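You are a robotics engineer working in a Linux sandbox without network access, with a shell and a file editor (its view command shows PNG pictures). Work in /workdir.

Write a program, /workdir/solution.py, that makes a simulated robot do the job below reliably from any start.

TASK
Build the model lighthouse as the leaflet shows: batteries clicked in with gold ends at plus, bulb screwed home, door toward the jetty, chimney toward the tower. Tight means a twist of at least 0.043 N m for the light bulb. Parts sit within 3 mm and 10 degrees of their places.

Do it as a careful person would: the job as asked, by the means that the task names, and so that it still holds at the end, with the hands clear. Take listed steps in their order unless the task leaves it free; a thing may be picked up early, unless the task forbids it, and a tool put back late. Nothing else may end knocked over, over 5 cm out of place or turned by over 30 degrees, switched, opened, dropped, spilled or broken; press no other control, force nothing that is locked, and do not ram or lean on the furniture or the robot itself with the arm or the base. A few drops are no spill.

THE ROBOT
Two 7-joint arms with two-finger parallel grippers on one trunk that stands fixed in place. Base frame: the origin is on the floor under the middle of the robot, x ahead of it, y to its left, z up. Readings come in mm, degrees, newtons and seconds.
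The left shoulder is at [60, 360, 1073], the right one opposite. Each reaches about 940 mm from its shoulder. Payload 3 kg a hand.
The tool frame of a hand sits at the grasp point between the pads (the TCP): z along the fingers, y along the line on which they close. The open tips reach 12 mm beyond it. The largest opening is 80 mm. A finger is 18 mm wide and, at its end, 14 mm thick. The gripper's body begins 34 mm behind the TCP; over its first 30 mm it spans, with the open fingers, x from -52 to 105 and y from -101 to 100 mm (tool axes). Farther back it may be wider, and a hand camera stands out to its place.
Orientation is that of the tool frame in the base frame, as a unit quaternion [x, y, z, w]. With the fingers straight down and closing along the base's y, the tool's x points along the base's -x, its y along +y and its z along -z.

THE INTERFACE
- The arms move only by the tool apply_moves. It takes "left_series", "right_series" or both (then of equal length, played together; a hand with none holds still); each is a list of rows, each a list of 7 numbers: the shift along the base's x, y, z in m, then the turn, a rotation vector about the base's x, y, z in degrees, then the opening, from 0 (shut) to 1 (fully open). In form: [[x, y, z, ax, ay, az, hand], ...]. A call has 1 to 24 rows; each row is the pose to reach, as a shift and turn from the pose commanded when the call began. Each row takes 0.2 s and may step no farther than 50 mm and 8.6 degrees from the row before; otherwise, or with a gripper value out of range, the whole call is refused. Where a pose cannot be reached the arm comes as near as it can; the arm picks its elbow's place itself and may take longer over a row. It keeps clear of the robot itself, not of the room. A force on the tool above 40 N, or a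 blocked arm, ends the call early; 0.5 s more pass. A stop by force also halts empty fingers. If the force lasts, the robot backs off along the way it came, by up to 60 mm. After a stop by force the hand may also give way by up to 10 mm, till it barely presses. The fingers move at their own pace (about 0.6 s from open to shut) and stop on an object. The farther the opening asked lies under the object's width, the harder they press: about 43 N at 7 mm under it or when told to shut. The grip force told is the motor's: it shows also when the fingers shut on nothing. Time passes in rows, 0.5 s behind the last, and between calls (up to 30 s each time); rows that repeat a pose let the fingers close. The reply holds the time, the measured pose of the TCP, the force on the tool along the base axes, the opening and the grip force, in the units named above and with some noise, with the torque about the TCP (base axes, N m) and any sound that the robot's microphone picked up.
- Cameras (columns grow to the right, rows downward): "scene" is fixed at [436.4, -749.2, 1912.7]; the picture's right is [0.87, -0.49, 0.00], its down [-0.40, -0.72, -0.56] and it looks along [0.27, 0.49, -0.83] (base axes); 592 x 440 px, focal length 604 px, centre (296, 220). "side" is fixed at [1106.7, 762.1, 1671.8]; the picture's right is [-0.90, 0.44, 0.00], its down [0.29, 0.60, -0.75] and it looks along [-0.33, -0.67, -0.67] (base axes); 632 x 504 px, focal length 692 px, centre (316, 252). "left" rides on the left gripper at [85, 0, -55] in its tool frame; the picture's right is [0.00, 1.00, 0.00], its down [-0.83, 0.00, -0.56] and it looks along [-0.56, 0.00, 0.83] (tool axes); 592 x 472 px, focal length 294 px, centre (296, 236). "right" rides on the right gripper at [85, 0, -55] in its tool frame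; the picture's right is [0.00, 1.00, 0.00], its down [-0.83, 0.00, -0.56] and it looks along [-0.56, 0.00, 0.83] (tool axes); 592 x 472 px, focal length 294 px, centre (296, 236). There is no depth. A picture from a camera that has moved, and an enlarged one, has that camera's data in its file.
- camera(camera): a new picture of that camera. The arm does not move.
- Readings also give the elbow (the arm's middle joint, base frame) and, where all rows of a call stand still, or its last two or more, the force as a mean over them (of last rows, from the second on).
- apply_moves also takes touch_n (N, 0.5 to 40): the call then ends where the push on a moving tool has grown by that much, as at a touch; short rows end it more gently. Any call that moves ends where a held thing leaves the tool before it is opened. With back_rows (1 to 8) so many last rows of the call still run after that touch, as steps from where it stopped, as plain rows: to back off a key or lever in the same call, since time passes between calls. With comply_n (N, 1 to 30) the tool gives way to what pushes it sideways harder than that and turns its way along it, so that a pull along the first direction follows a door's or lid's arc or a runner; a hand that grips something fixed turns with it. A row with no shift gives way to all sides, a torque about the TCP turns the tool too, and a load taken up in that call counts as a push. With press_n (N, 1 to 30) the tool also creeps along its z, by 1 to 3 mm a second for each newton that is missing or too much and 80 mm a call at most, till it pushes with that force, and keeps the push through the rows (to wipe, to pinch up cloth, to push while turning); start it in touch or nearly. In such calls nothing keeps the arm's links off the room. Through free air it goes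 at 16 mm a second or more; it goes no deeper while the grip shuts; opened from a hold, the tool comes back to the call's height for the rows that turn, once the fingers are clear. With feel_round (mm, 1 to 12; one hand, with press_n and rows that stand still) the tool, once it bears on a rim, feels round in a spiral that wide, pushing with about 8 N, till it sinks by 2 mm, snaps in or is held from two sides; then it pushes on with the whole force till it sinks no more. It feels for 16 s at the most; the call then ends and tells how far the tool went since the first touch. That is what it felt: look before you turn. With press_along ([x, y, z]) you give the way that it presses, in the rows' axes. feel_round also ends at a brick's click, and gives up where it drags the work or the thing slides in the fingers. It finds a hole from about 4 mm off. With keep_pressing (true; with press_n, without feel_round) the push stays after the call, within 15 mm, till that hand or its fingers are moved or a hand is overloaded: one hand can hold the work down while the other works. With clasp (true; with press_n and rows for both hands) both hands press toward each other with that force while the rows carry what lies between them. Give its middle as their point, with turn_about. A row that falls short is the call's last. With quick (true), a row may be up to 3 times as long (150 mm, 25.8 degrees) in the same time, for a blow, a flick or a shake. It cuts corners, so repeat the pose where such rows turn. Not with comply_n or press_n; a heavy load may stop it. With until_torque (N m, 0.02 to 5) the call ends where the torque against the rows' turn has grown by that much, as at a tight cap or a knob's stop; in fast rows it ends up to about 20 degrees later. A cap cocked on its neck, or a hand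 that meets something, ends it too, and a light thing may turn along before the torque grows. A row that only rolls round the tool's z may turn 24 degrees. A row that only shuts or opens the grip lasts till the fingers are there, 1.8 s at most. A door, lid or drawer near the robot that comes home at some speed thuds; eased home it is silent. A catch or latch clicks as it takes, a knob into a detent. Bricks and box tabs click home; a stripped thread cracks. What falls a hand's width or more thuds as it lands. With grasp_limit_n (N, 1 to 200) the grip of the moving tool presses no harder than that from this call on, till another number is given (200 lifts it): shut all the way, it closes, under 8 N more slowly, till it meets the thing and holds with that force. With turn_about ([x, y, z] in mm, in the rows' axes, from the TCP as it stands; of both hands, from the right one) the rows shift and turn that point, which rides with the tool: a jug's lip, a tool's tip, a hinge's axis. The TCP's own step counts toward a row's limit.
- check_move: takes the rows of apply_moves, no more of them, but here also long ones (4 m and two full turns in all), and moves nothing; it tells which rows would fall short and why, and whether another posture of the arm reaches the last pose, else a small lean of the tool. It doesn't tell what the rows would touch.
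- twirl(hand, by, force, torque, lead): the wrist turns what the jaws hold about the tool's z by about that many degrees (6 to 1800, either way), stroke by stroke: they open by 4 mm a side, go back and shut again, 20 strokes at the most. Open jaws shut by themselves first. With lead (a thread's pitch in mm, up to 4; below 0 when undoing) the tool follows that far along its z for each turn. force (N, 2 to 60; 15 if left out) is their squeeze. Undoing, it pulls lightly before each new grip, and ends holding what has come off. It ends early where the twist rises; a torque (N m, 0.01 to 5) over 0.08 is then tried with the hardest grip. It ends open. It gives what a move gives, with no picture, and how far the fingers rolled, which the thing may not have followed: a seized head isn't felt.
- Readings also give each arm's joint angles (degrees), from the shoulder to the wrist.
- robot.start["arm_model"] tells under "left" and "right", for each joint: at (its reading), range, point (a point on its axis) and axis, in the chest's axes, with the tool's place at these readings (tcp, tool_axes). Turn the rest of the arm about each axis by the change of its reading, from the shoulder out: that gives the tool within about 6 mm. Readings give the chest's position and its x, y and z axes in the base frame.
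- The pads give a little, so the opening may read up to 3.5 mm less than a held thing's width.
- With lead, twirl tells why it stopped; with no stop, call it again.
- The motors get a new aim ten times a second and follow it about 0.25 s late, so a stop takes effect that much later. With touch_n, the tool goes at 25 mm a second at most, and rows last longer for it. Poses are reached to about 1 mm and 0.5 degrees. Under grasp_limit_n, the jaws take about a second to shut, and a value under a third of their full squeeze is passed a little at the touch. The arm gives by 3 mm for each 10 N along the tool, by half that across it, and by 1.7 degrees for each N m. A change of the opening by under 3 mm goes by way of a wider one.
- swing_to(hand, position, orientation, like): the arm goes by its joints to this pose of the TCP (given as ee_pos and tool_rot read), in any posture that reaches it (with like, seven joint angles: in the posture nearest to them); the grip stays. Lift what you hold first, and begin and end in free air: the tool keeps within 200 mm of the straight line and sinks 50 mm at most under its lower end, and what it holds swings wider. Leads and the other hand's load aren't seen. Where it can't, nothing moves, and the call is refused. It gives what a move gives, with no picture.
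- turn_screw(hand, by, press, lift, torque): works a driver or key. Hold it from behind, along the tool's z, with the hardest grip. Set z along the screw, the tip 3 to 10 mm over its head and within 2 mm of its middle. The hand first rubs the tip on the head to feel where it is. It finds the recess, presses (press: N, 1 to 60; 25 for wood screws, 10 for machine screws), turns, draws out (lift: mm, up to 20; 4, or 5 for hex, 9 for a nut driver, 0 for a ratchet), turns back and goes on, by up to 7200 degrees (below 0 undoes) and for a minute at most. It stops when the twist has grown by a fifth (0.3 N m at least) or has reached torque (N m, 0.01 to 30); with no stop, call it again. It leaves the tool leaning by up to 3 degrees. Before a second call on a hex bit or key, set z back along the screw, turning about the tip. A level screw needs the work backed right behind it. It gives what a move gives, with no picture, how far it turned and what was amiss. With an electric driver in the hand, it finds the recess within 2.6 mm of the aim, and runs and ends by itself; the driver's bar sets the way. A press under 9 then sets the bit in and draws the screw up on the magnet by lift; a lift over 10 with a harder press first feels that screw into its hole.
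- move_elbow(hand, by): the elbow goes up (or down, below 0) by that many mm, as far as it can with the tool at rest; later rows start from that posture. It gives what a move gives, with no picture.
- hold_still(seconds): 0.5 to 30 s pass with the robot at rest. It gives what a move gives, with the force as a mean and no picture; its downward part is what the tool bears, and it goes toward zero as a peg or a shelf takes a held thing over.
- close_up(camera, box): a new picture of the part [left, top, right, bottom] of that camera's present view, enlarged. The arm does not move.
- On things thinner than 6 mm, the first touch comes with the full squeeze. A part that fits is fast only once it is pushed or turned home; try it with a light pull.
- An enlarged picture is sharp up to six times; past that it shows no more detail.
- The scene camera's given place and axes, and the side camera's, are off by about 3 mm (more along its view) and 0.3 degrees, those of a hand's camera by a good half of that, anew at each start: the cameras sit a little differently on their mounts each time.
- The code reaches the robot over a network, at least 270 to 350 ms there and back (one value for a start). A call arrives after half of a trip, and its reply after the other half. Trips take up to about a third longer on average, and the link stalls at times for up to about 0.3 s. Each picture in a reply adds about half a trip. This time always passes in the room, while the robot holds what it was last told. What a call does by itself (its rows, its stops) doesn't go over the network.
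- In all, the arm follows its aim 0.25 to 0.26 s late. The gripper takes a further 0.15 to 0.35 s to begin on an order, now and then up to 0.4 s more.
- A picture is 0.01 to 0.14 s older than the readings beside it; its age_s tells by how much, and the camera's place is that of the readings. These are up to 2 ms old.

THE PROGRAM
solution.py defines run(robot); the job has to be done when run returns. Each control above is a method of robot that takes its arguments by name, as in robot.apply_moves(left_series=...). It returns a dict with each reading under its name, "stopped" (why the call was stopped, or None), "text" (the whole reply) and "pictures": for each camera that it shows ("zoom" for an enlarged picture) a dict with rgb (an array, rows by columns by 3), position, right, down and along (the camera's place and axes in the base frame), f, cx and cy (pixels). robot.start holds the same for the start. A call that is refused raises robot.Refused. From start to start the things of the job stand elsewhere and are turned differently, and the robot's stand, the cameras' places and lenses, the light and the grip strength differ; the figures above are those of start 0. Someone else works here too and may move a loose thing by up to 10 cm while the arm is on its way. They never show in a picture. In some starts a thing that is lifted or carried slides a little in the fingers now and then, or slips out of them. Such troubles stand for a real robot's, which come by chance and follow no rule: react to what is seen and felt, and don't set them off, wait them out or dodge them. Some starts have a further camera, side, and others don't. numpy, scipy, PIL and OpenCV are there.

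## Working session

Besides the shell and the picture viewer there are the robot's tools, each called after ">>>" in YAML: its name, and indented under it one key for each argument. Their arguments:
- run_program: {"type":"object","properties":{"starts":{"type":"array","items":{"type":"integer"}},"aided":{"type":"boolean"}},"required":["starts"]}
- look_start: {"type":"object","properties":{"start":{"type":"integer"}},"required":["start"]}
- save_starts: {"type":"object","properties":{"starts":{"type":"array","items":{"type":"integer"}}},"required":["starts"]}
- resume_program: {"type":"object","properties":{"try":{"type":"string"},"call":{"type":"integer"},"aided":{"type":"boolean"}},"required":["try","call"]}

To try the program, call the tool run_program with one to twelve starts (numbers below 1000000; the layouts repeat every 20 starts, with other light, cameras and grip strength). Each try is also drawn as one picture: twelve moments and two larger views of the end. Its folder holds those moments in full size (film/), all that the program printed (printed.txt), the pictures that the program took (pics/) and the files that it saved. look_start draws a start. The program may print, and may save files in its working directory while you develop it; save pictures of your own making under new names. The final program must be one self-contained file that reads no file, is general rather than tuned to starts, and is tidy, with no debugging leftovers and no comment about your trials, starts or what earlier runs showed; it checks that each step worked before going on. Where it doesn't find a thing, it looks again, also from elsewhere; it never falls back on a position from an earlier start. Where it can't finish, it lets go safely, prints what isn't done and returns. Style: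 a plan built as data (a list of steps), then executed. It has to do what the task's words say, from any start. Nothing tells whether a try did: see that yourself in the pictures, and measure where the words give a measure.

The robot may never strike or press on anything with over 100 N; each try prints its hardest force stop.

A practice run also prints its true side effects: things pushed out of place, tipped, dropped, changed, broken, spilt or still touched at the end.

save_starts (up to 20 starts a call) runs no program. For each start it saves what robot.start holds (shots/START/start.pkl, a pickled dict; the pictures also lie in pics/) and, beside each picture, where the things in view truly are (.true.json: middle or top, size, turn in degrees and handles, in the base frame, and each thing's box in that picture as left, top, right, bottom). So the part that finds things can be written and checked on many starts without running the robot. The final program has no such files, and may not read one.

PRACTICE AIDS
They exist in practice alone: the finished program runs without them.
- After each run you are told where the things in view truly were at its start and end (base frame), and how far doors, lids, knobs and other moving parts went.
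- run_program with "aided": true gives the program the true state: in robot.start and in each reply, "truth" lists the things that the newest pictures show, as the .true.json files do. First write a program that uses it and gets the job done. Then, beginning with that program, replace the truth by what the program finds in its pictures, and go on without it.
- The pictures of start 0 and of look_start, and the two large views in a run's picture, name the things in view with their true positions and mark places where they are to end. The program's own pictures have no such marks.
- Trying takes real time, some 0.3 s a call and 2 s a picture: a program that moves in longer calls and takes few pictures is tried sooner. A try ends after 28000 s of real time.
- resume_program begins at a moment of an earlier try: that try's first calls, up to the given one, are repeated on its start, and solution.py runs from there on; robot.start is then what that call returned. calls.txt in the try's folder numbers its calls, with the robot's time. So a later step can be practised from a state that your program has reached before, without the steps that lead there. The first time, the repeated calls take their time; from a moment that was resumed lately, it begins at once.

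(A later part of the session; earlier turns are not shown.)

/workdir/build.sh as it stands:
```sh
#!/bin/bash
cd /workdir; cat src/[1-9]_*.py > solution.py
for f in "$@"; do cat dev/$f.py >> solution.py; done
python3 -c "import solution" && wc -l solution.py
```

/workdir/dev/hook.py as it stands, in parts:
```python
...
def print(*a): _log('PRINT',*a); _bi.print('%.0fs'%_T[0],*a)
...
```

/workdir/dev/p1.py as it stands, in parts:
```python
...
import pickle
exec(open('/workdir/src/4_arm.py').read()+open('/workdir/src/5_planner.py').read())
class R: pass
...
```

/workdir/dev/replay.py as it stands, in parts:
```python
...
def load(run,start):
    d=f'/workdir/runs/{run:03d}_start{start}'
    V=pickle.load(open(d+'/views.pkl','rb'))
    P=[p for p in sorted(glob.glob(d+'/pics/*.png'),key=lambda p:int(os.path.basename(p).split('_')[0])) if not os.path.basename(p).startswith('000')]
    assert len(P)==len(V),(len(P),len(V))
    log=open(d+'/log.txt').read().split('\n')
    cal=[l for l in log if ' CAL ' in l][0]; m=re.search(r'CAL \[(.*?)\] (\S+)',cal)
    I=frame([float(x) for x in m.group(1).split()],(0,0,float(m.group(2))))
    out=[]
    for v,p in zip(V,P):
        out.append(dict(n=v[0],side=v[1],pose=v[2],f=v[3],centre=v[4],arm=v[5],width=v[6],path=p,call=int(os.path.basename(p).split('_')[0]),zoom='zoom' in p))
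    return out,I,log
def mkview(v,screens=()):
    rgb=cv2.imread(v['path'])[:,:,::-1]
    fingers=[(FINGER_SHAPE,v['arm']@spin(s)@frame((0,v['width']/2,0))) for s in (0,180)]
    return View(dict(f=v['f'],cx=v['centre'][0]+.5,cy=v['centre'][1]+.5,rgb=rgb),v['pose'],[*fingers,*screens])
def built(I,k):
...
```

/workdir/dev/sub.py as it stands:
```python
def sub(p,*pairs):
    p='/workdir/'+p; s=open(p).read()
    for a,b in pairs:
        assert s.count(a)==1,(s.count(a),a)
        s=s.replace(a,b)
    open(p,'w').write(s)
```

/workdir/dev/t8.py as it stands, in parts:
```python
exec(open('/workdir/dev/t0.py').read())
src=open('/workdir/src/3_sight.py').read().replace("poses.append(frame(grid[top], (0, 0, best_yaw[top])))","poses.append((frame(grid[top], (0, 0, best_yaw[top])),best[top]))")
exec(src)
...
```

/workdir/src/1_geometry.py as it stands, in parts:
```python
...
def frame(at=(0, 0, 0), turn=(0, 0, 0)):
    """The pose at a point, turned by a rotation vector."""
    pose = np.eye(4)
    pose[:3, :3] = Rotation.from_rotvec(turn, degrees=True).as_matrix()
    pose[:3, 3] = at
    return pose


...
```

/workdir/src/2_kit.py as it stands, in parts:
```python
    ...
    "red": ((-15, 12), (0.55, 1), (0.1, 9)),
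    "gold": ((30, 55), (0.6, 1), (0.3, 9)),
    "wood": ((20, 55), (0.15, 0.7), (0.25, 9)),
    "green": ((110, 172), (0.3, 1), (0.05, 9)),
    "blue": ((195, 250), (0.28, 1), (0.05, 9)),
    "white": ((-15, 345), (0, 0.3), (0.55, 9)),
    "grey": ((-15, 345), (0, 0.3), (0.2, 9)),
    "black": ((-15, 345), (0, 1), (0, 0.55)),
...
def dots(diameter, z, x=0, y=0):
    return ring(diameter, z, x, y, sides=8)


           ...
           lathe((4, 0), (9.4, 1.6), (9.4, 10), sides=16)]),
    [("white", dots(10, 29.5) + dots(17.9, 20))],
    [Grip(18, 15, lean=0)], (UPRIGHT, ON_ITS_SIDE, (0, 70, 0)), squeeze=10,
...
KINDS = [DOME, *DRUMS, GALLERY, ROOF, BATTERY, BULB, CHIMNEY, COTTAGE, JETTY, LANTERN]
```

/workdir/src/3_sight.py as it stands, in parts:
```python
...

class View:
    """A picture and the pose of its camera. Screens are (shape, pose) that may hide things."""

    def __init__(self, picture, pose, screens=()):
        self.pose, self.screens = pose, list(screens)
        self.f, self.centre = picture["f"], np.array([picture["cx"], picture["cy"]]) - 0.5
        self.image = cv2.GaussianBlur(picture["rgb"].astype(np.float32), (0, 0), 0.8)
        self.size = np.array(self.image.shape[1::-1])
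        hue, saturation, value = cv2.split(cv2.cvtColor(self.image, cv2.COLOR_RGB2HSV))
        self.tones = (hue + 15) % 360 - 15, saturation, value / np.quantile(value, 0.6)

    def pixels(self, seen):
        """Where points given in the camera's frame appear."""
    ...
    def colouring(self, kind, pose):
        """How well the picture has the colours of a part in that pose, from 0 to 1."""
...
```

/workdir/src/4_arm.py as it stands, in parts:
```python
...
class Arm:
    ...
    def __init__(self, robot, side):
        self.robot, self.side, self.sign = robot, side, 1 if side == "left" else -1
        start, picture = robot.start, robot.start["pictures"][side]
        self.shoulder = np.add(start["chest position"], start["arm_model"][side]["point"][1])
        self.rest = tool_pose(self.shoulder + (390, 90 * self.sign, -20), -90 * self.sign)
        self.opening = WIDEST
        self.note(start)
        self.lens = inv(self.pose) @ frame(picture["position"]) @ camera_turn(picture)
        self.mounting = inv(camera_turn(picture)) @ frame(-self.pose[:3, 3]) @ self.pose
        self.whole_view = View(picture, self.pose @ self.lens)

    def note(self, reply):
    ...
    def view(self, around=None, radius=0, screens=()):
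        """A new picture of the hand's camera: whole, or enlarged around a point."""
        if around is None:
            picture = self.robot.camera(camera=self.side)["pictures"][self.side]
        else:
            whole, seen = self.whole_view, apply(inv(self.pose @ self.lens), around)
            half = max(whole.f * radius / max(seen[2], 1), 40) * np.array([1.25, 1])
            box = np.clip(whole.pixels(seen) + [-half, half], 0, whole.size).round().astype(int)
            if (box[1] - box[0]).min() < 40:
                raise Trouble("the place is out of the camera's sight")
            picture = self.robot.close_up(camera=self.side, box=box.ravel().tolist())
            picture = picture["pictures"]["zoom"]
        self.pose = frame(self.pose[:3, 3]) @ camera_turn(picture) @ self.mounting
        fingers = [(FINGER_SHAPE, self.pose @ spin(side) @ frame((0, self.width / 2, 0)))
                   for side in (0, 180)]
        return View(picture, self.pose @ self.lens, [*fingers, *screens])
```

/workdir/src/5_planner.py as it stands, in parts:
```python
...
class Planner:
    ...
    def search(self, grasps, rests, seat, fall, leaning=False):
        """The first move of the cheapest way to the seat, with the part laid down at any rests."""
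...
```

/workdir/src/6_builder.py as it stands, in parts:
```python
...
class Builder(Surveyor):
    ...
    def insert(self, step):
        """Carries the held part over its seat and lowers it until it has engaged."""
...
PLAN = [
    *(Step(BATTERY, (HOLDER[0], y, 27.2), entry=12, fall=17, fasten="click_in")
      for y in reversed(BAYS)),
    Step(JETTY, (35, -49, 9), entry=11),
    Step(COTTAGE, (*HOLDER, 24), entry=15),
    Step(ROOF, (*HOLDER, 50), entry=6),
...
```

View /workdir/v/a.png

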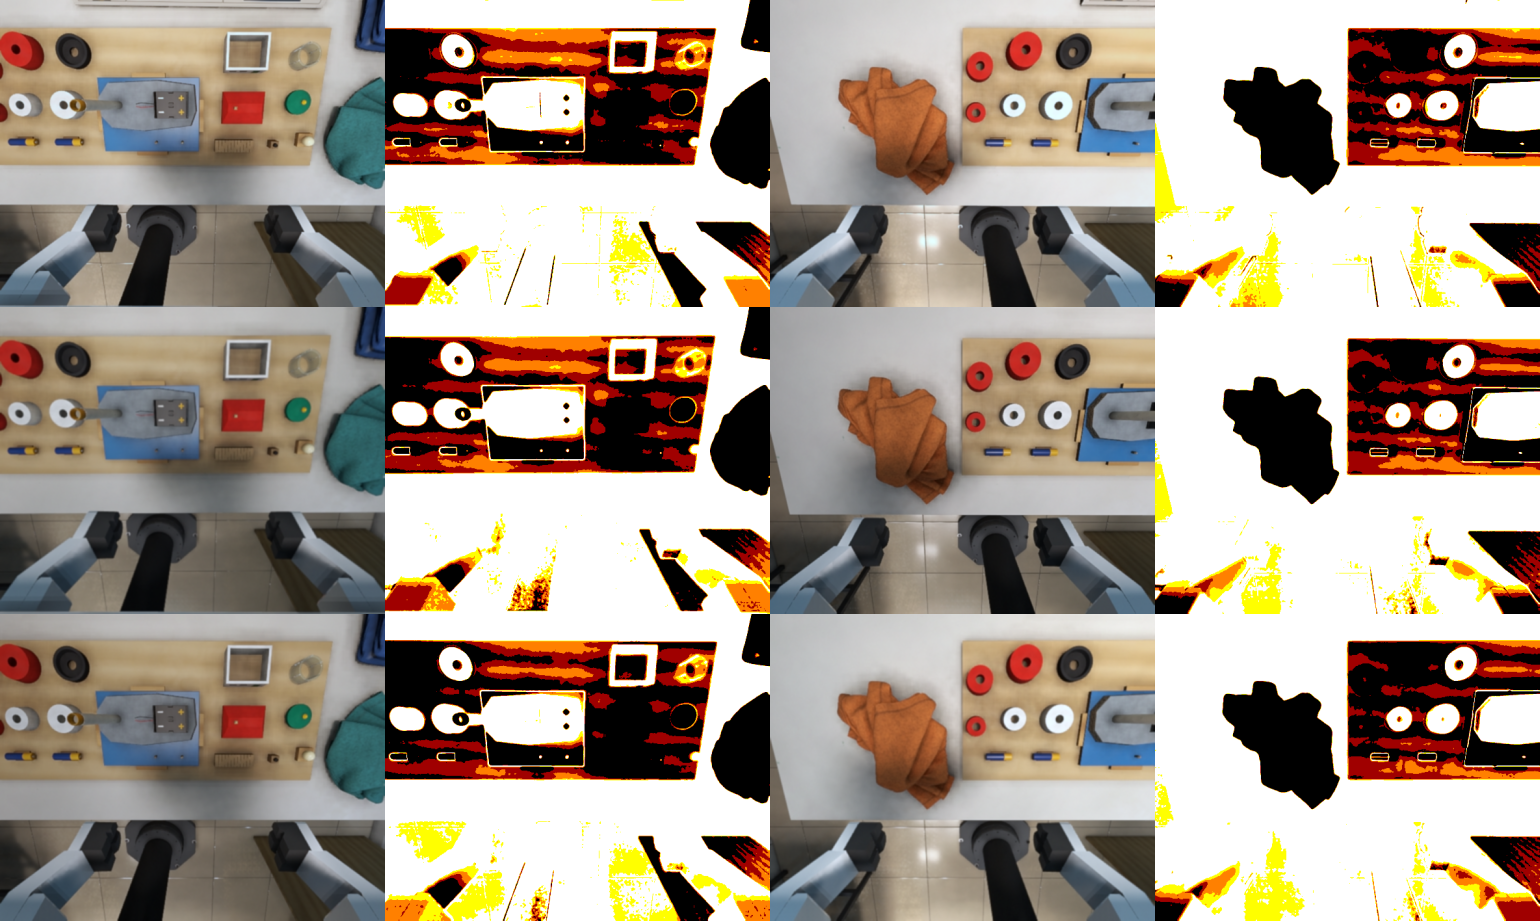

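```bash
cd /workdir; cat dev/sub.py; python3 - <<'E'
import sys; sys.path.insert(0,'dev')
from sub import sub
sub('src/3_sight.py',
('''class View:
    """A picture and the pose of its camera. Screens are (shape, pose) that may hide things."""

    def __init__(self, picture, pose, screens=()):
''','''def white_balance(picture):
    """The gains of red, green and blue that make the palest parts of a picture neutral."""
    pixels = picture["rgb"][picture["rgb"].max(2) < 250]
    paleness = pixels.min(1)
    white = np.median(pixels[paleness >= np.quantile(paleness, 0.85)], axis=0)
    return white.mean() / white


class View:
    """A picture and the pose of its camera. Screens are (shape, pose) that may hide things."""

    def __init__(self, picture, gains, pose, screens=()):
'''),
('cv2.GaussianBlur(picture["rgb"].astype(np.float32), (0, 0), 0.8)','cv2.GaussianBlur((gains * picture["rgb"]).astype(np.float32), (0, 0), 0.8)'))
sub('src/4_arm.py',
('''        self.whole_view = View(picture, self.pose @ self.lens)
''','''        self.gains = white_balance(picture)
        self.whole_view = View(picture, self.gains, self.pose @ self.lens)
'''),
('View(picture, self.pose @ self.lens, [*fingers','View(picture, self.gains, self.pose @ self.lens, [*fingers'))
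sub('src/2_kit.py',
('"gold": ((30, 55), (0.6, 1), (0.3, 9))','"gold": ((30, 62), (0.57, 1), (0.3, 9))'),
('"wood": ((20, 55), (0.15, 0.7), (0.25, 9))','"wood": ((16, 55), (0.15, 0.65), (0.25, 9))'),
('"white": ((-15, 345), (0, 0.3), (0.55, 9))','"white": ((-15, 345), (0, 0.25), (0.55, 9))'),
('"grey": ((-15, 345), (0, 0.3), (0.2, 9))','"grey": ((-15, 345), (0, 0.25), (0.2, 9))'),
('dots(10, 29.5) + dots(17.9, 20)','dots(10, 29.5) + dots(16.5, 25.2)'))
sub('dev/replay.py',
("out.append(dict(n=v[0]","out.append(dict(gains=G[v[1]],n=v[0]"),
("    out=[]\n","    out=[]; G={s:white_balance(dict(rgb=cv2.imread(d+f'/pics/000_{s}.png')[:,:,::-1])) for s in('left','right')}\n"),
("rgb=rgb),v['pose']","rgb=rgb),v['gains'],v['pose']"))
E
./build.sh; cd dev; cat > cs4.py <<'E'
from replay import *
import collections
S=collections.defaultdict(list)
for run,start in [(32,s) for s in(23,26,27,28,29,30,31,32)]+[(31,1),(31,2),(31,5),(30,0),(30,4)]:
    V,I,log=load(run,start)
    for l in log:
        m=re.search(r'LOC (\d+) (\w+) (.*?) q([\d.]+) c([\d.]+) \[(.*?)\]',l)
        if not m or float(m[4])<0.72 or not re.search('bulb|wide drum|narrow drum|dome',m[3]): continue
        kind=[k for k in KINDS if k.name==m[3]][0]; at=np.array(m[6].split(),float)
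        if m[2]=='identify' and abs(at[2]-I[2,3])>5: continue
        v=[v for v in V if v['n']<=int(m[1])][-1]; view=mkview(v)
        S[kind.name,m[2]].append((float(m[5]),view.colouring(kind,frame(at)),start,int(m[1])))
for k in sorted(S):
    a=np.array(S[k]); print(k,len(a),'old',np.quantile(a[:,0],[0,.1,.5]).round(2).tolist(),'new',np.quantile(a[:,1],[0,.1,.5]).round(2).tolist(),a[a[:,1].argmin(),2:])
E
python3 cs4.py
```

```text
def sub(p,*pairs):
    p='/workdir/'+p; s=open(p).read()
    for a,b in pairs:
        assert s.count(a)==1,(s.count(a),a)
        s=s.replace(a,b)
    open(p,'w').write(s)
1831 solution.py
('bulb', 'check_hold') 11 old [0.4, 0.56, 0.62] new [0.5, 0.6, 0.65] [ 26. 810.]
('bulb', 'grip') 26 old [0.45, 0.67, 0.81] new [0.65, 0.7, 0.84] [ 4. 83.]
('bulb', 'identify') 45 old [0.4, 0.45, 0.65] new [0.79, 0.96, 1.0] [ 26. 381.]
('bulb', 'try_step') 13 old [0.55, 0.76, 0.8] new [0.91, 0.95, 0.95] [  2. 155.]
('dome', 'check_hold') 13 old [0.55, 0.7, 0.85] new [0.66, 0.7, 0.76] [ 30. 143.]
('dome', 'grip') 36 old [0.7, 0.92, 1.0] new [0.4, 0.4, 1.0] [  4. 121.]
('dome', 'identify') 30 old [1.0, 1.0, 1.0] new [0.95, 1.0, 1.0] [ 0. 96.]
('dome', 'set_down') 3 old [0.85, 0.88, 1.0] new [0.4, 0.4, 0.4] [  4. 137.]
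('dome', 'try_step') 13 old [0.9, 0.96, 1.0] new [0.9, 0.92, 1.0] [ 29. 120.]
('narrow drum', 'check_hold') 13 old [0.81, 0.81, 0.81] new [0.81, 0.81, 0.81] [23. 69.]
('narrow drum', 'grip') 26 old [0.97, 1.0, 1.0] new [0.7, 0.76, 0.88] [30. 90.]
('narrow drum', 'identify') 19 old [0.91, 0.94, 0.94] new [0.94, 0.94, 0.94] [26.  5.]
('narrow drum', 'try_step') 13 old [1.0, 1.0, 1.0] new [0.87, 0.91, 0.94] [28. 71.]
('wide drum', 'check_hold') 13 old [0.62, 0.65, 0.68] new [0.59, 0.6, 0.62] [31. 61.]
('wide drum', 'grip') 28 old [0.84, 1.0, 1.0] new [0.81, 0.9, 0.97] [32. 64.]
('wide drum', 'identify') 22 old [0.93, 0.93, 0.96] new [0.85, 0.88, 0.89] [29. 68.]
('wide drum', 'try_step') 13 old [0.96, 1.0, 1.0] new [0.87, 0.91, 0.94] [ 27. 133.]
```

```bash
cd /workdir; sed -i 's/(0, 0.25), (0.55, 9)/(0, 0.26), (0.55, 9)/; s/(0, 0.25), (0.2, 9)/(0, 0.26), (0.2, 9)/' src/2_kit.py; ./build.sh; awk 'length>100' src/*.py; python3 - <<'E'
import ast,re,collections
s=open('/workdir/solution.py').read(); t=ast.parse(s)
names=set()
for n in ast.walk(t):
    if isinstance(n,(ast.FunctionDef,ast.ClassDef)): names.add(n.name)
    if isinstance(n,ast.Name) and isinstance(n.ctx,ast.Store): names.add(n.id)
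    if isinstance(n,ast.Attribute) and isinstance(n.ctx,ast.Store): names.add(n.attr)
    if isinstance(n,ast.alias): names.add(n.asname or n.name)
    if isinstance(n,ast.arg): names.add(n.arg)
print([n for n in names if len(re.findall(r'\b'+re.escape(n)+r'\b',s))<2])
E
cp -r src backup/src_v5; ./build.sh hook; df -h /workdir | tail -1
```

```text
1831 solution.py
['run']
1903 solution.py
/dev/vda        252G  3.8G   78G   5% /
```

>>> run_program:
  starts: [1010,2013,2000,1018,1004,1016,2014,1015]

```text
start 1010: the program ran to its end; ended at 1145 s after 465 calls; force stops 0; side effects: none; picture: runs/035_start1010/film.png
truly, at the start (base frame, mm): cottage middle [845.0, -290.0, 764.0], turned -90.0 degrees; cottage roof middle [755.0, -292.0, 768.0], turned -90.0 degrees; chimney middle [687.0, -355.0, 761.0], turned -90.0 degrees; jetty middle [683.0, -280.0, 754.0], turned -90.0 degrees; widest tower drum middle [850.0, 95.0, 760.0], turned -90.0 degrees; wide tower drum middle [760.0, 30.0, 760.0], turned -90.0 degrees; middling tower drum middle [825.0, 170.0, 760.0], turned -90.0 degrees; narrow tower drum middle [760.0, 108.0, 760.0], turned -90.0 degrees; narrowest tower drum middle [747.0, 175.0, 760.0], turned -90.0 degrees; gallery middle [850.0, 8.0, 755.0], turned -90.0 degrees; lantern middle [840.0, -390.0, 765.0], turned -90.0 degrees; lantern dome middle [765.0, -392.0, 766.0], turned -90.0 degrees; battery middle [690.0, 130.0, 756.0], turned -90.0 degrees; battery middle [690.0, 40.0, 756.0], turned -90.0 degrees; light bulb middle [695.0, -415.0, 766.0], turned -90.0 degrees; orange t-shirt middle [717.0, 315.0, 765.0]
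truly, at the end (base frame, mm): cottage middle [760.0, -162.0, 788.0], turned -90.0 degrees; cottage roof middle [760.0, -162.0, 818.0], turned -90.0 degrees; chimney middle [760.0, -145.0, 841.0], turned -90.0 degrees; jetty middle [691.0, -155.0, 763.0], turned -90.0 degrees; widest tower drum middle [760.0, -69.0, 784.0], turned -79.0 degrees; wide tower drum middle [760.0, -68.0, 808.0], turned -79.0 degrees; middling tower drum middle [759.0, -68.0, 832.0], turned -140.0 degrees; narrow tower drum middle [759.0, -68.0, 856.0], turned -170.0 degrees; narrowest tower drum middle [759.0, -68.0, 879.0], turned 156.0 degrees; gallery middle [759.0, -68.0, 899.0], turned -70.0 degrees; lantern middle [759.0, -68.0, 916.0], turned -20.0 degrees; lantern dome middle [759.0, -68.0, 945.0], turned 10.0 degrees; battery middle [772.0, -162.0, 782.0], turned -90.0 degrees; battery middle [748.0, -162.0, 782.0], turned -90.0 degrees; light bulb middle [760.0, -68.0, 909.0], turned 45.0 degrees; teal t-shirt middle [698.0, -555.0, 762.0]
1145s The lighthouse is built.

start 2013: the program ran to its end; ended at 1477 s after 578 calls; force stops 0; side effects: none; picture: runs/035_start2013/film.png
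truly, at the start (base frame, mm): cottage middle [845.0, -290.0, 764.0], turned -90.0 degrees; cottage roof middle [755.0, -292.0, 768.0], turned -90.0 degrees; chimney middle [687.0, -355.0, 761.0], turned -90.0 degrees; jetty middle [683.0, -280.0, 754.0], turned -90.0 degrees; widest tower drum middle [850.0, 95.0, 760.0], turned -90.0 degrees; wide tower drum middle [760.0, 30.0, 760.0], turned -90.0 degrees; middling tower drum middle [825.0, 170.0, 760.0], turned -90.0 degrees; narrow tower drum middle [760.0, 108.0, 760.0], turned -90.0 degrees; narrowest tower drum middle [747.0, 175.0, 760.0], turned -90.0 degrees; gallery middle [850.0, 8.0, 755.0], turned -90.0 degrees; lantern middle [840.0, -390.0, 765.0], turned -90.0 degrees; lantern dome middle [765.0, -392.0, 766.0], turned -90.0 degrees; battery middle [690.0, 130.0, 756.0], turned -90.0 degrees; battery middle [690.0, 40.0, 756.0], turned -90.0 degrees; light bulb middle [695.0, -415.0, 766.0], turned -90.0 degrees; orange t-shirt middle [717.0, 315.0, 765.0]
truly, at the end (base frame, mm): cottage middle [759.0, -163.0, 788.0], turned -91.0 degrees; cottage roof middle [759.0, -163.0, 818.0], turned -91.0 degrees; chimney middle [760.0, -145.0, 841.0], turned -91.0 degrees; jetty middle [690.0, -155.0, 763.0], turned -91.0 degrees; widest tower drum middle [760.0, -69.0, 784.0], turned -81.0 degrees; wide tower drum middle [761.0, -68.0, 808.0], turned -81.0 degrees; middling tower drum middle [761.0, -69.0, 832.0], turned -131.0 degrees; narrow tower drum middle [761.0, -69.0, 856.0], turned -161.0 degrees; narrowest tower drum middle [761.0, -69.0, 879.0], turned 169.0 degrees; gallery middle [760.0, -68.0, 899.0], turned -47.0 degrees; lantern middle [760.0, -68.0, 916.0], turned -20.0 degrees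; lantern dome middle [760.0, -68.0, 945.0], turned 10.0 degrees; battery middle [748.0, -163.0, 782.0], turned -90.0 degrees; battery middle [772.0, -163.0, 782.0], turned -91.0 degrees; light bulb middle [761.0, -69.0, 909.0], turned 42.0 degrees; teal t-shirt middle [698.0, -555.0, 762.0]
217s battery, attempt 1: the right arm stopped: stopped in row 12 (right hand): the held thing left the tool; the commanded pose is now the measured one
355s battery, attempt 2: the right arm stopped: stopped in row 9 (right hand): the held thing left the tool; the commanded pose is now the measured one
579s battery, attempt 1: the right arm stopped: stopped in row 8 (right hand): the held thing left the tool; the commanded pose is now the measured one
1477s The lighthouse is built.

start 2000: the program ran to its end; ended at 1542 s after 594 calls; force stops 0; side effects: none; picture: runs/035_start2000/film.png
truly, at the start (base frame, mm): cottage middle [845.0, -290.0, 764.0], turned -90.0 degrees; cottage roof middle [755.0, -292.0, 768.0], turned -90.0 degrees; chimney middle [687.0, -355.0, 761.0], turned -90.0 degrees; jetty middle [683.0, -280.0, 754.0], turned -90.0 degrees; widest tower drum middle [850.0, 95.0, 760.0], turned -90.0 degrees; wide tower drum middle [760.0, 30.0, 760.0], turned -90.0 degrees; middling tower drum middle [825.0, 170.0, 760.0], turned -90.0 degrees; narrow tower drum middle [760.0, 108.0, 760.0], turned -90.0 degrees; narrowest tower drum middle [747.0, 175.0, 760.0], turned -90.0 degrees; gallery middle [850.0, 8.0, 755.0], turned -90.0 degrees; lantern middle [840.0, -390.0, 765.0], turned -90.0 degrees; lantern dome middle [765.0, -392.0, 766.0], turned -90.0 degrees; battery middle [690.0, 130.0, 756.0], turned -90.0 degrees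; battery middle [690.0, 40.0, 756.0], turned -90.0 degrees; light bulb middle [695.0, -415.0, 766.0], turned -90.0 degrees; model island middle [740.0, -120.0, 825.0], turned -90.0 degrees
truly, at the end (base frame, mm): cottage middle [760.0, -162.0, 788.0], turned -90.0 degrees; cottage roof middle [760.0, -162.0, 818.0], turned -90.0 degrees; chimney middle [760.0, -144.0, 841.0], turned -90.0 degrees; jetty middle [691.0, -155.0, 763.0], turned -90.0 degrees; widest tower drum middle [760.0, -68.0, 784.0], turned -80.0 degrees; wide tower drum middle [759.0, -68.0, 808.0], turned -80.0 degrees; middling tower drum middle [760.0, -69.0, 832.0], turned -141.0 degrees; narrow tower drum middle [759.0, -68.0, 856.0], turned -161.0 degrees; narrowest tower drum middle [760.0, -68.0, 879.0], turned 160.0 degrees; gallery middle [760.0, -68.0, 899.0], turned -85.0 degrees; lantern middle [760.0, -67.0, 916.0], turned -90.0 degrees; lantern dome middle [759.0, -67.0, 945.0], turned 20.0 degrees; battery middle [748.0, -163.0, 782.0], turned -90.0 degrees; battery middle [771.0, -163.0, 782.0], turned -89.0 degrees; light bulb middle [760.0, -69.0, 909.0], turned 43.0 degrees; teal t-shirt middle [698.0, -555.0, 762.0]
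260s battery, attempt 1: the right arm stopped: stopped in row 2 (right hand): the held thing left the tool; the commanded pose is now the measured one
507s battery, attempt 1: the right arm stopped: stopped in row 16 (right hand): the held thing left the tool; the commanded pose is now the measured one
1132s gallery, attempt 1: the left arm stopped: stopped in row 7 (left hand): the held thing left the tool; the commanded pose is now the measured one
1542s The lighthouse is built.

start 1018: the program ran to its end; ended at 1088 s after 431 calls; force stops 0; side effects: none; picture: runs/035_start1018/film.png
truly, at the start (base frame, mm): cottage middle [845.0, -290.0, 764.0], turned -90.0 degrees; cottage roof middle [755.0, -292.0, 768.0], turned -90.0 degrees; chimney middle [687.0, -355.0, 761.0], turned -90.0 degrees; jetty middle [683.0, -280.0, 754.0], turned -90.0 degrees; widest tower drum middle [850.0, 95.0, 760.0], turned -90.0 degrees; wide tower drum middle [760.0, 30.0, 760.0], turned -90.0 degrees; middling tower drum middle [825.0, 170.0, 760.0], turned -90.0 degrees; narrow tower drum middle [760.0, 108.0, 760.0], turned -90.0 degrees; narrowest tower drum middle [747.0, 175.0, 760.0], turned -90.0 degrees; gallery middle [850.0, 8.0, 755.0], turned -90.0 degrees; lantern middle [840.0, -390.0, 765.0], turned -90.0 degrees; lantern dome middle [765.0, -392.0, 766.0], turned -90.0 degrees; battery middle [690.0, 130.0, 756.0], turned -90.0 degrees; battery middle [690.0, 40.0, 756.0], turned -90.0 degrees; light bulb middle [695.0, -415.0, 766.0], turned -90.0 degrees; orange t-shirt middle [717.0, 315.0, 765.0]
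truly, at the end (base frame, mm): cottage middle [760.0, -162.0, 788.0], turned -91.0 degrees; cottage roof middle [760.0, -162.0, 818.0], turned -91.0 degrees; chimney middle [760.0, -144.0, 841.0], turned -90.0 degrees; jetty middle [690.0, -155.0, 763.0], turned -91.0 degrees; widest tower drum middle [761.0, -68.0, 784.0], turned -80.0 degrees; wide tower drum middle [761.0, -68.0, 808.0], turned -81.0 degrees; middling tower drum middle [761.0, -68.0, 832.0], turned -141.0 degrees; narrow tower drum middle [761.0, -68.0, 856.0], turned -161.0 degrees; narrowest tower drum middle [760.0, -68.0, 879.0], turned 159.0 degrees; gallery middle [760.0, -68.0, 899.0], turned -78.0 degrees; lantern middle [760.0, -68.0, 916.0], turned -20.0 degrees; lantern dome middle [759.0, -68.0, 945.0], turned 10.0 degrees; battery middle [772.0, -162.0, 782.0], turned -91.0 degrees; battery middle [748.0, -162.0, 782.0], turned -91.0 degrees; light bulb middle [761.0, -68.0, 909.0], turned 42.0 degrees; teal t-shirt middle [698.0, -555.0, 762.0]
1088s The lighthouse is built.

start 1004: the program ran to its end; ended at 1229 s after 496 calls; force stops 0; side effects: none; picture: runs/035_start1004/film.png
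truly, at the start (base frame, mm): cottage middle [845.0, -290.0, 764.0], turned -90.0 degrees; cottage roof middle [755.0, -292.0, 768.0], turned -90.0 degrees; chimney middle [687.0, -355.0, 761.0], turned -90.0 degrees; jetty middle [683.0, -280.0, 754.0], turned -90.0 degrees; widest tower drum middle [850.0, 95.0, 760.0], turned -90.0 degrees; wide tower drum middle [760.0, 30.0, 760.0], turned -90.0 degrees; middling tower drum middle [825.0, 170.0, 760.0], turned -90.0 degrees; narrow tower drum middle [760.0, 108.0, 760.0], turned -90.0 degrees; narrowest tower drum middle [747.0, 175.0, 760.0], turned -90.0 degrees; gallery middle [850.0, 8.0, 755.0], turned -90.0 degrees; lantern middle [840.0, -390.0, 765.0], turned -90.0 degrees; lantern dome middle [765.0, -392.0, 766.0], turned -90.0 degrees; battery middle [690.0, 130.0, 756.0], turned -90.0 degrees; battery middle [690.0, 40.0, 756.0], turned -90.0 degrees; light bulb middle [695.0, -415.0, 766.0], turned -90.0 degrees; teal t-shirt middle [698.0, -555.0, 762.0]
truly, at the end (base frame, mm): cottage middle [761.0, -161.0, 788.0], turned -90.0 degrees; cottage roof middle [760.0, -161.0, 818.0], turned -90.0 degrees; chimney middle [761.0, -143.0, 841.0], turned -90.0 degrees; jetty middle [691.0, -155.0, 763.0], turned -90.0 degrees; widest tower drum middle [760.0, -68.0, 784.0], turned -80.0 degrees; wide tower drum middle [761.0, -68.0, 808.0], turned -80.0 degrees; middling tower drum middle [761.0, -68.0, 832.0], turned -111.0 degrees; narrow tower drum middle [761.0, -68.0, 856.0], turned -160.0 degrees; narrowest tower drum middle [760.0, -69.0, 879.0], turned 166.0 degrees; gallery middle [760.0, -68.0, 899.0], turned -72.0 degrees; lantern middle [760.0, -68.0, 916.0], turned -19.0 degrees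; lantern dome middle [759.0, -68.0, 945.0], turned 9.0 degrees; battery middle [772.0, -162.0, 782.0], turned -90.0 degrees; battery middle [748.0, -162.0, 782.0], turned -90.0 degrees; light bulb middle [761.0, -68.0, 909.0], turned 42.0 degrees; teal t-shirt middle [698.0, -555.0, 762.0]
644s middling drum, attempt 1: it isn't where it should be
1229s The lighthouse is built.

start 1016: the program ran to its end; ended at 1177 s after 463 calls; force stops 0; side effects: none; picture: runs/035_start1016/film.png
truly, at the start (base frame, mm): cottage middle [845.0, -290.0, 764.0], turned -90.0 degrees; cottage roof middle [755.0, -292.0, 768.0], turned -90.0 degrees; chimney middle [687.0, -355.0, 761.0], turned -90.0 degrees; jetty middle [683.0, -280.0, 754.0], turned -90.0 degrees; widest tower drum middle [850.0, 95.0, 760.0], turned -90.0 degrees; wide tower drum middle [760.0, 30.0, 760.0], turned -90.0 degrees; middling tower drum middle [825.0, 170.0, 760.0], turned -90.0 degrees; narrow tower drum middle [760.0, 108.0, 760.0], turned -90.0 degrees; narrowest tower drum middle [747.0, 175.0, 760.0], turned -90.0 degrees; gallery middle [850.0, 8.0, 755.0], turned -90.0 degrees; lantern middle [840.0, -390.0, 765.0], turned -90.0 degrees; lantern dome middle [765.0, -392.0, 766.0], turned -90.0 degrees; battery middle [690.0, 130.0, 756.0], turned -90.0 degrees; battery middle [690.0, 40.0, 756.0], turned -90.0 degrees; light bulb middle [695.0, -415.0, 766.0], turned -90.0 degrees; orange t-shirt middle [717.0, 315.0, 765.0]
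truly, at the end (base frame, mm): cottage middle [760.0, -163.0, 788.0], turned -90.0 degrees; cottage roof middle [760.0, -162.0, 818.0], turned -91.0 degrees; chimney middle [760.0, -144.0, 841.0], turned -91.0 degrees; jetty middle [691.0, -155.0, 763.0], turned -91.0 degrees; widest tower drum middle [760.0, -69.0, 784.0], turned -71.0 degrees; wide tower drum middle [761.0, -69.0, 808.0], turned -80.0 degrees; middling tower drum middle [761.0, -69.0, 832.0], turned -140.0 degrees; narrow tower drum middle [760.0, -68.0, 856.0], turned -160.0 degrees; narrowest tower drum middle [761.0, -69.0, 879.0], turned 157.0 degrees; gallery middle [761.0, -68.0, 899.0], turned -78.0 degrees; lantern middle [760.0, -69.0, 916.0], turned -20.0 degrees; lantern dome middle [760.0, -69.0, 945.0], turned 20.0 degrees; battery middle [748.0, -162.0, 782.0], turned -90.0 degrees; battery middle [772.0, -163.0, 782.0], turned -91.0 degrees; light bulb middle [761.0, -68.0, 909.0], turned 42.0 degrees; teal t-shirt middle [698.0, -555.0, 762.0]
738s gallery, attempt 1: the left arm stopped: stopped in row 4 (left hand): the held thing left the tool; the commanded pose is now the measured one
1177s The lighthouse is built.

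start 2014: the program ran to its end; ended at 1187 s after 467 calls; force stops 0; side effects: none; picture: runs/035_start2014/film.png
truly, at the start (base frame, mm): cottage middle [845.0, -290.0, 764.0], turned -90.0 degrees; cottage roof middle [755.0, -292.0, 768.0], turned -90.0 degrees; chimney middle [687.0, -355.0, 761.0], turned -90.0 degrees; jetty middle [683.0, -280.0, 754.0], turned -90.0 degrees; widest tower drum middle [850.0, 95.0, 760.0], turned -90.0 degrees; wide tower drum middle [760.0, 30.0, 760.0], turned -90.0 degrees; middling tower drum middle [825.0, 170.0, 760.0], turned -90.0 degrees; narrow tower drum middle [760.0, 108.0, 760.0], turned -90.0 degrees; narrowest tower drum middle [747.0, 175.0, 760.0], turned -90.0 degrees; gallery middle [850.0, 8.0, 755.0], turned -90.0 degrees; lantern middle [840.0, -390.0, 765.0], turned -90.0 degrees; lantern dome middle [765.0, -392.0, 766.0], turned -90.0 degrees; battery middle [690.0, 130.0, 756.0], turned -90.0 degrees; battery middle [690.0, 40.0, 756.0], turned -90.0 degrees; light bulb middle [695.0, -415.0, 766.0], turned -90.0 degrees; orange t-shirt middle [717.0, 315.0, 765.0]
truly, at the end (base frame, mm): cottage middle [760.0, -162.0, 788.0], turned -91.0 degrees; cottage roof middle [760.0, -162.0, 818.0], turned -90.0 degrees; chimney middle [760.0, -144.0, 841.0], turned -90.0 degrees; jetty middle [691.0, -155.0, 763.0], turned -90.0 degrees; widest tower drum middle [761.0, -68.0, 784.0], turned -81.0 degrees; wide tower drum middle [761.0, -68.0, 808.0], turned -81.0 degrees; middling tower drum middle [760.0, -68.0, 832.0], turned -142.0 degrees; narrow tower drum middle [760.0, -68.0, 856.0], turned -173.0 degrees; narrowest tower drum middle [760.0, -68.0,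 879.0], turned 97.0 degrees; gallery middle [760.0, -69.0, 899.0], turned -156.0 degrees; lantern middle [760.0, -68.0, 916.0], turned -20.0 degrees; lantern dome middle [760.0, -68.0, 945.0], turned 10.0 degrees; battery middle [748.0, -162.0, 782.0], turned -91.0 degrees; battery middle [772.0, -163.0, 782.0], turned -91.0 degrees; light bulb middle [761.0, -68.0, 909.0], turned 43.0 degrees; teal t-shirt middle [698.0, -555.0, 762.0]
1187s The lighthouse is built.

start 1015: the program ran to its end; ended at 1193 s after 463 calls; force stops 0; side effects: none; picture: runs/035_start1015/film.png
truly, at the start (base frame, mm): cottage middle [845.0, -290.0, 764.0], turned -90.0 degrees; cottage roof middle [755.0, -292.0, 768.0], turned -90.0 degrees; chimney middle [687.0, -355.0, 761.0], turned -90.0 degrees; jetty middle [683.0, -280.0, 754.0], turned -90.0 degrees; widest tower drum middle [850.0, 95.0, 760.0], turned -90.0 degrees; wide tower drum middle [760.0, 30.0, 760.0], turned -90.0 degrees; middling tower drum middle [825.0, 170.0, 760.0], turned -90.0 degrees; narrow tower drum middle [760.0, 108.0, 760.0], turned -90.0 degrees; narrowest tower drum middle [747.0, 175.0, 760.0], turned -90.0 degrees; gallery middle [850.0, 8.0, 755.0], turned -90.0 degrees; lantern middle [840.0, -390.0, 765.0], turned -90.0 degrees; lantern dome middle [765.0, -392.0, 766.0], turned -90.0 degrees; battery middle [690.0, 130.0, 756.0], turned -90.0 degrees; battery middle [690.0, 40.0, 756.0], turned -90.0 degrees; light bulb middle [695.0, -415.0, 766.0], turned -90.0 degrees; orange t-shirt middle [717.0, 315.0, 765.0]
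truly, at the end (base frame, mm): cottage middle [760.0, -162.0, 788.0], turned -91.0 degrees; cottage roof middle [761.0, -162.0, 818.0], turned -91.0 degrees; chimney middle [761.0, -145.0, 841.0], turned -90.0 degrees; jetty middle [691.0, -155.0, 763.0], turned -91.0 degrees; widest tower drum middle [761.0, -68.0, 784.0], turned -81.0 degrees; wide tower drum middle [761.0, -68.0, 808.0], turned -81.0 degrees; middling tower drum middle [761.0, -69.0, 832.0], turned -144.0 degrees; narrow tower drum middle [761.0, -69.0, 856.0], turned -174.0 degrees; narrowest tower drum middle [760.0, -69.0, 879.0], turned 69.0 degrees; gallery middle [761.0, -69.0, 899.0], turned -71.0 degrees; lantern middle [760.0, -69.0, 916.0], turned -20.0 degrees; lantern dome middle [759.0, -68.0, 945.0], turned 10.0 degrees; battery middle [771.0, -163.0, 782.0], turned -91.0 degrees; battery middle [747.0, -163.0, 782.0], turned -90.0 degrees; light bulb middle [761.0, -69.0, 909.0], turned 42.0 degrees; teal t-shirt middle [698.0, -555.0, 762.0]
779s gallery, attempt 1: it isn't where it should be
1192s The lighthouse is built.
```

```bash
cd /workdir; for s in 2013 2000; do echo == $s; grep -nE "PLAN (battery|gallery)|left the tool|PRINT|check_hold" runs/035_start$s/log.txt | grep -E "battery|gallery|left the tool" | cut -c1-260; done; cat lg.sh
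```

```text
== 2013
47:137/52 PLAN battery left 49.8 cost 20.7 rise 0.0 [690.4 128.1 764.7  -0.4  -0.   -0. ] [690.6 157.1 764.7  -0.4  -0.   -0. ] relay
56:163/61   LOC 23 check_hold battery q0.96 c0.49 [690.7 157.5 768. ] d [0.3 0.  0.1] [-0.1  0.   0.2] 0.3s
61:171/65 PLAN battery right 14.2 cost 10.1 rise 13.0 [690.1 155.9 763.6  91.5  -0.  -15. ] [ 771.9 -164.4  790.4   89.9    0.   -15. ] seat
77:217/81     mv r move<travel [702.5 110.6 809.1  49.3  -0.  -15.2] F [0.0, -0.3, -0.1] w 0.3 J [30, 58, 8, 72, -4, 35, -13] stopped in row 12 (right hand): the held thing left the tool; the commanded pose is now the measured one
78:217/81 PRINT battery, attempt 1: the right arm stopped: stopped in row 12 (right hand): the held thing left the tool; the commanded pose is now the measured one
134:295/113 PLAN battery right 14.2 cost 22.0 rise 0.0 [690.4  39.  763.7  89.8  -0.1   0.3] [690.1   9.9 764.   89.7   0.    0. ] relay
146:327/125   LOC 72 check_hold battery q0.75 c0.70 [690.8  10.9 768. ] d [ 0.1 -0.1  0.7] [ 0.  -0.6  0.3] 0.3s
151:334/129 PLAN battery right 14.2 cost 4.0 rise 13.6 [690.7   8.8 761.7  90.   -0.   -0. ] [ 771.9 -162.8  788.5   89.9    0.     0. ] seat
159:355/137     mv r move<travel [698.8  34.5 809.3  63.8   0.4  -0.1] F [0.1, 1.3, 0.2] w 0.0 J [28, 56, 6, 72, -6, 53, -30] stopped in row 9 (right hand): the held thing left the tool; the commanded pose is now the measured one
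160:355/137 PRINT battery, attempt 2: the right arm stopped: stopped in row 9 (right hand): the held thing left the tool; the commanded pose is now the measured one
205:432/168 PLAN battery right 14.2 cost 4.2 rise 13.6 [690.3   9.6 761.3  88.4  -0.2  -1.8] [ 771.9 -162.8  788.5   89.9    0.     0. ] seat
219:477/182   LOC 111 check_hold battery q0.77 c0.93 [ 771.6 -162.5  808.6] d [ 0.3 -0.1  0.4] [-0.  -0.4  0.6] 0.3s
232:497/194 PLAN battery left 49.8 cost 17.8 rise 0.0 [ 696.5  131.4  767.5 -198.1    0.1   14.8] [ 688.9   67.6  766.6 -180.3    0.    15. ] relay
248:535/210   LOC 116 check_hold battery q0.89 c0.85 [689.7  67.4 768.5] d [0.3 0.  0.8] [ 0.   0.  -0.1] 0.2s
253:542/214 PLAN battery right 14.2 cost 6.7 rise 16.7 [690.5  68.4 761.7  88.5  -0.    0. ] [ 747.9 -162.8  788.5   89.9    0.     0. ] seat
266:579/227     mv r move<travel [697.   46.  784.1  65.3  -0.   -0.3] F [0.4, 0.1, 0.2] w 0.3 J [26, 60, 10, 69, -10, 52, -28] stopped in row 8 (right hand): the held thing left the tool; the commanded pose is now the measured one
267:579/227 PRINT battery, attempt 1: the right arm stopped: stopped in row 8 (right hand): the held thing left the tool; the commanded pose is now the measured one
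303:646/255 PLAN battery right 14.2 cost 6.0 rise 16.9 [690.9  70.7 761.9  90.3  -0.   -6.4] [ 747.9 -163.6  789.6   89.9    0.    -8. ] seat
316:688/268   LOC 147 check_hold battery q0.75 c0.93 [ 747.7 -162.9  809.2] d [ 0.1 -0.1  1. ] [ 0.  -0.5  0.5] 0.3s
502:1092/444 PLAN gallery left 6 cost 18.5 rise 0.0 [ 859.7   28.3  771.2 -210.     0.    33. ] [ 747.2  136.   771.2 -110.1    0.    33. ] relay
518:1127/459 PLAN gallery left 54 cost 2.1 rise 0.0 [ 768.5  125.9  765.3 -120.1    0.    22. ] [ 757.9  -68.4  909.3 -190.1    0.    22. ] seat
532:1161/473   LOC 191 check_hold gallery q0.76 c0.97 [761.2 -68.  923.2] d [-0.2 -0.1 -0.1] [0.  0.3 0. ] 0.3s
== 2000
47:137/52 PLAN battery left 49.8 cost 20.8 rise 0.0 [688.3 130.8 765.1   0.1   0.   -0. ] [688.2 159.8 765.1   0.1   0.   -0. ] relay
61:171/66   LOC 23 check_hold battery q0.96 c0.49 [687.7 160.  770.3] d [ 0.3 -0.   0.8] [0.  0.1 0. ] 0.4s
66:179/70 PLAN battery right 49.8 cost 14.5 rise 0.0 [687.1  40.3 767.  180.1  -0.   15. ] [687.1  69.3 767.  180.1  -0.   15. ] relay
80:214/84   LOC 27 check_hold battery q0.94 c0.40 [687.3  70.3 769.6] d [ 0.3 -0.   0.1] [-0.1 -0.   0.5] 0.4s
85:222/88 PLAN battery right 14.2 cost 5.1 rise 13.1 [690.1  67.9 763.2  88.7  -0.   -8. ] [ 772.2 -162.5  790.    90.2    0.    -8. ] seat
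97:260/100     mv r move<travel [ 757.8 -156.3  829.5   90.4   -0.1   -8. ] F [0.6, 0.3, -0.3] w 0.0 J [-3, 50, 23, 84, -14, 47, -70] stopped in row 2 (right hand): the held thing left the tool; the commanded pose is now the measured one
98:260/100 PRINT battery, attempt 1: the right arm stopped: stopped in row 2 (right hand): the held thing left the tool; the commanded pose is now the measured one
188:373/141 PLAN battery right 14.2 cost 25.2 rise 0.0 [ 745.3 -162.9  797.8   68.3  -11.2   -7.9] [688.7  12.4 765.5  90.1   0.    8. ] relay
204:423/157   LOC 107 check_hold battery q0.94 c0.70 [690.2  11.6 768.2] d [-0.1  0.1  0.3] [-0.   0.3 -0.1] 0.3s
209:430/161 PLAN battery right 14.2 cost 4.0 rise 13.6 [689.9  11.1 762.1  89.6   0.   -0. ] [ 772.2 -161.7  788.9   90.2    0.     0. ] seat
220:460/172   LOC 111 check_hold battery q0.98 c1.00 [ 772.7 -161.1  810.2] d [-0.1  0.1  0.4] [-0. -2. -0.] 0.4s
234:482/185 PLAN battery right 14.2 cost 11.5 rise 14.7 [688.8 158.4 766.3  90.8  -0.3 -13.4] [ 748.2 -163.3  790.8   90.2    0.   -15. ] seat
241:507/192     mv r move<travel [702.9  80.6 807.1  40.6  -0.2 -13.9] F [-0.1, 0.4, 0.6] w 1.0 J [23, 56, 14, 77, -17, 35, 2] stopped in row 16 (right hand): the held thing left the tool; the commanded pose is now the measured one
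242:507/192 PRINT battery, attempt 1: the right arm stopped: stopped in row 16 (right hand): the held thing left the tool; the commanded pose is now the measured one
280:578/221 PLAN battery left 49.8 cost 19.4 rise 0.0 [723.  100.9 766.8 -25.9   0.2   8.1] [689.4  69.3 766.2   0.1   0.    8. ] relay
292:606/233   LOC 145 check_hold battery q0.99 c0.49 [688.   69.9 768.2] d [ 0.5 -0.  -0.8] [ 0.2 -0.  -0.3] 0.3s
297:614/237 PLAN battery right 14.2 cost 6.8 rise 16.7 [690.7  70.3 762.1  91.2   0.   -0. ] [ 748.2 -161.8  788.9   90.2    0.     0. ] seat
315:665/255   LOC 149 check_hold battery q0.95 c1.00 [ 748.  -162.3  810.3] d [0.2 0.  0.4] [-0.   2.9  0. ] 0.3s
514:1102/444 PLAN gallery left 6 cost 18.3 rise 0.0 [ 858.1   30.6  771.7 -210.    -0.    33. ] [ 747.6  129.4  771.7 -109.8    0.    33. ] relay
523:1132/453     mv l set_down<bring [ 748.   129.8  778.  -109.9   -0.2   33.3] F [0.4, -1.1, -0.1] w 0.2 J [36, 59, -16, 75, -24, 54, -67] stopped in row 7 (left hand): the held thing left the tool; the commanded pose is now the measured one
524:1132/453 PRINT gallery, attempt 1: the left arm stopped: stopped in row 7 (left hand): the held thing left the tool; the commanded pose is now the measured one
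550:1171/469 PLAN gallery left 54 cost 2.1 rise 0.0 [ 771.9  114.1  766.2 -120.    -0.1   22.1] [ 757.6  -67.3  909.7 -189.8    0.    22. ] seat
564:1210/483   LOC 207 check_hold gallery q0.79 c1.00 [759.8 -67.8 923. ] d [ 0.3  0.1 -0.1] [ 0. -0. -0.] 0.3s
#!/bin/bash
# lg.sh RUN START [from-regex] [n lines] : condensed log
f=$(ls -d /workdir/runs/$(printf %03d $1)_start$2)/log.txt
grep -v -E 'mv . (move|settle)' $f | sed -e 's/[a-z]* joints allow.*\]//' -e 's/the force on the tool changed by.*/TOUCH/' -e 's/stopped in row [0-9]* ([a-z]* hand): //' | awk -v r="${3:-.}" 'f||$0~r{f=1;print}' | head -${4:-100} | cut -c1-190
```

View /workdir/runs/035_start2013/film.png

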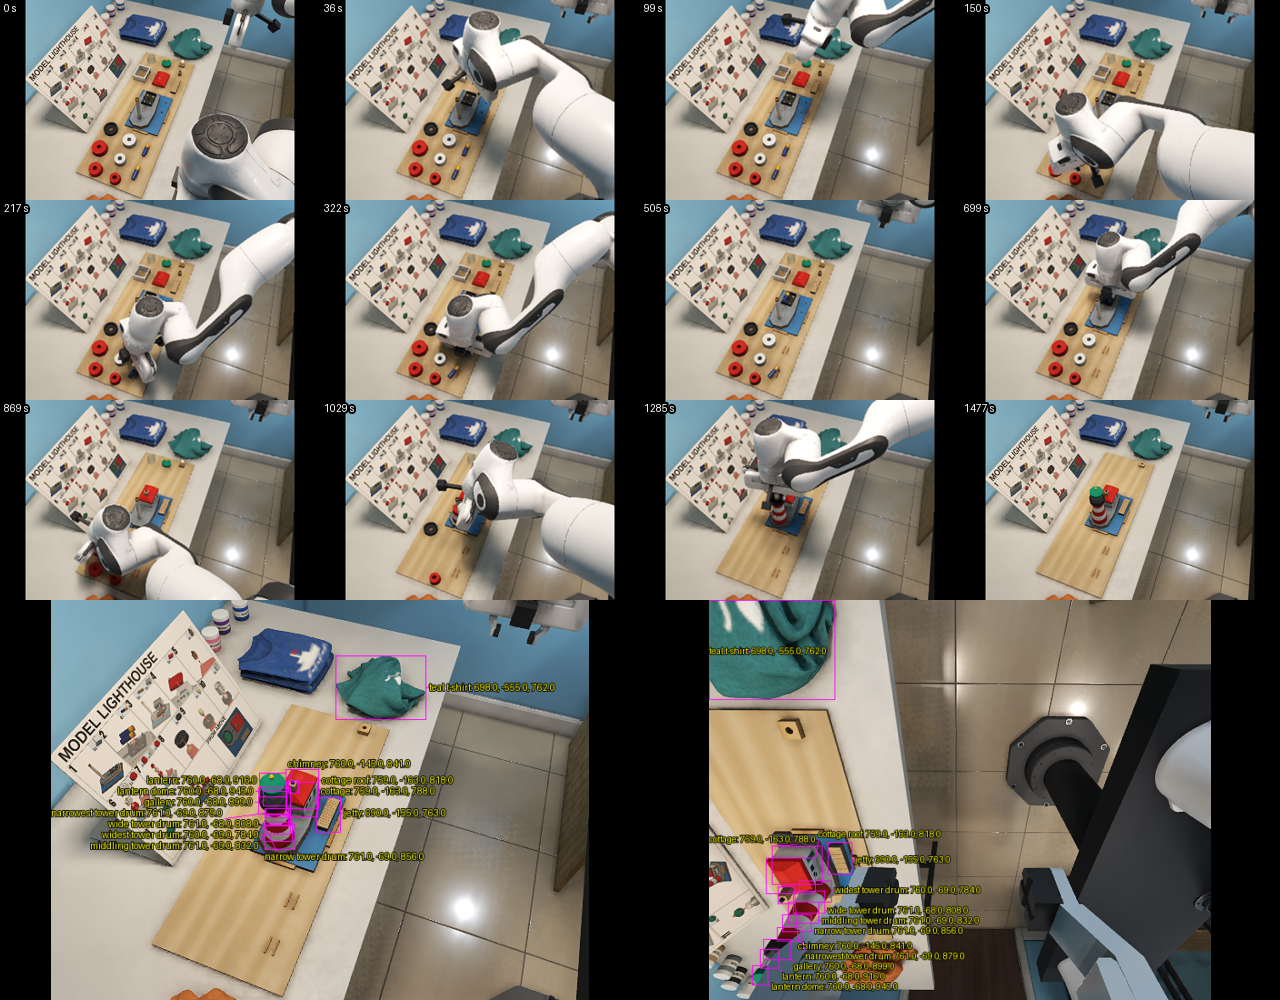

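```bash
cd /workdir; cat > dev/slips2.py <<'E'
import re,glob,collections
C=collections.Counter(); S=collections.Counter(); T=collections.Counter(); per=collections.defaultdict(list); slides=collections.defaultdict(list)
for f in sorted(glob.glob('runs/0*/log.txt')):
    run=int(f[5:8])
    if run<13 or run in(23,24,25,26,27,28,29,30,31): continue
    key=None
    for l in open(f):
        m=re.search(r'^(\d+)\S* PLAN (.*?) (left|right) ([\d.]+) .*(seat|relay)',l)
        if m: key=(m[2] if 'drum' not in m[2] else 'drum',m[4] if 'drum' not in m[2] else '',m[5]); C[key]+=1
        if 'left the tool' in l and ' mv ' in l: S[key]+=1; per[f[5:-8]].append(key[0])
        m=re.search(r'check_hold (.*?) q([\d.]+) .* d \[(.*?)\] \[(.*?)\]',l)
        if m and float(m[2])>0.6:
            d=[float(x) for x in m[3].split()]; slides[key].append(round(d[2],1))
for k in sorted(C): print(k,C[k],S[k],sorted(slides[k])[:5])
print(dict(per))
E
python3 dev/slips2.py
```

```text
Traceback (most recent call last):
  File "/workdir/dev/slips2.py", line 10, in <module>
    if 'left the tool' in l and ' mv ' in l: S[key]+=1; per[f[5:-8]].append(key[0])
                                                                            ~~~^^^
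TypeError: 'NoneType' object is not subscriptable
```

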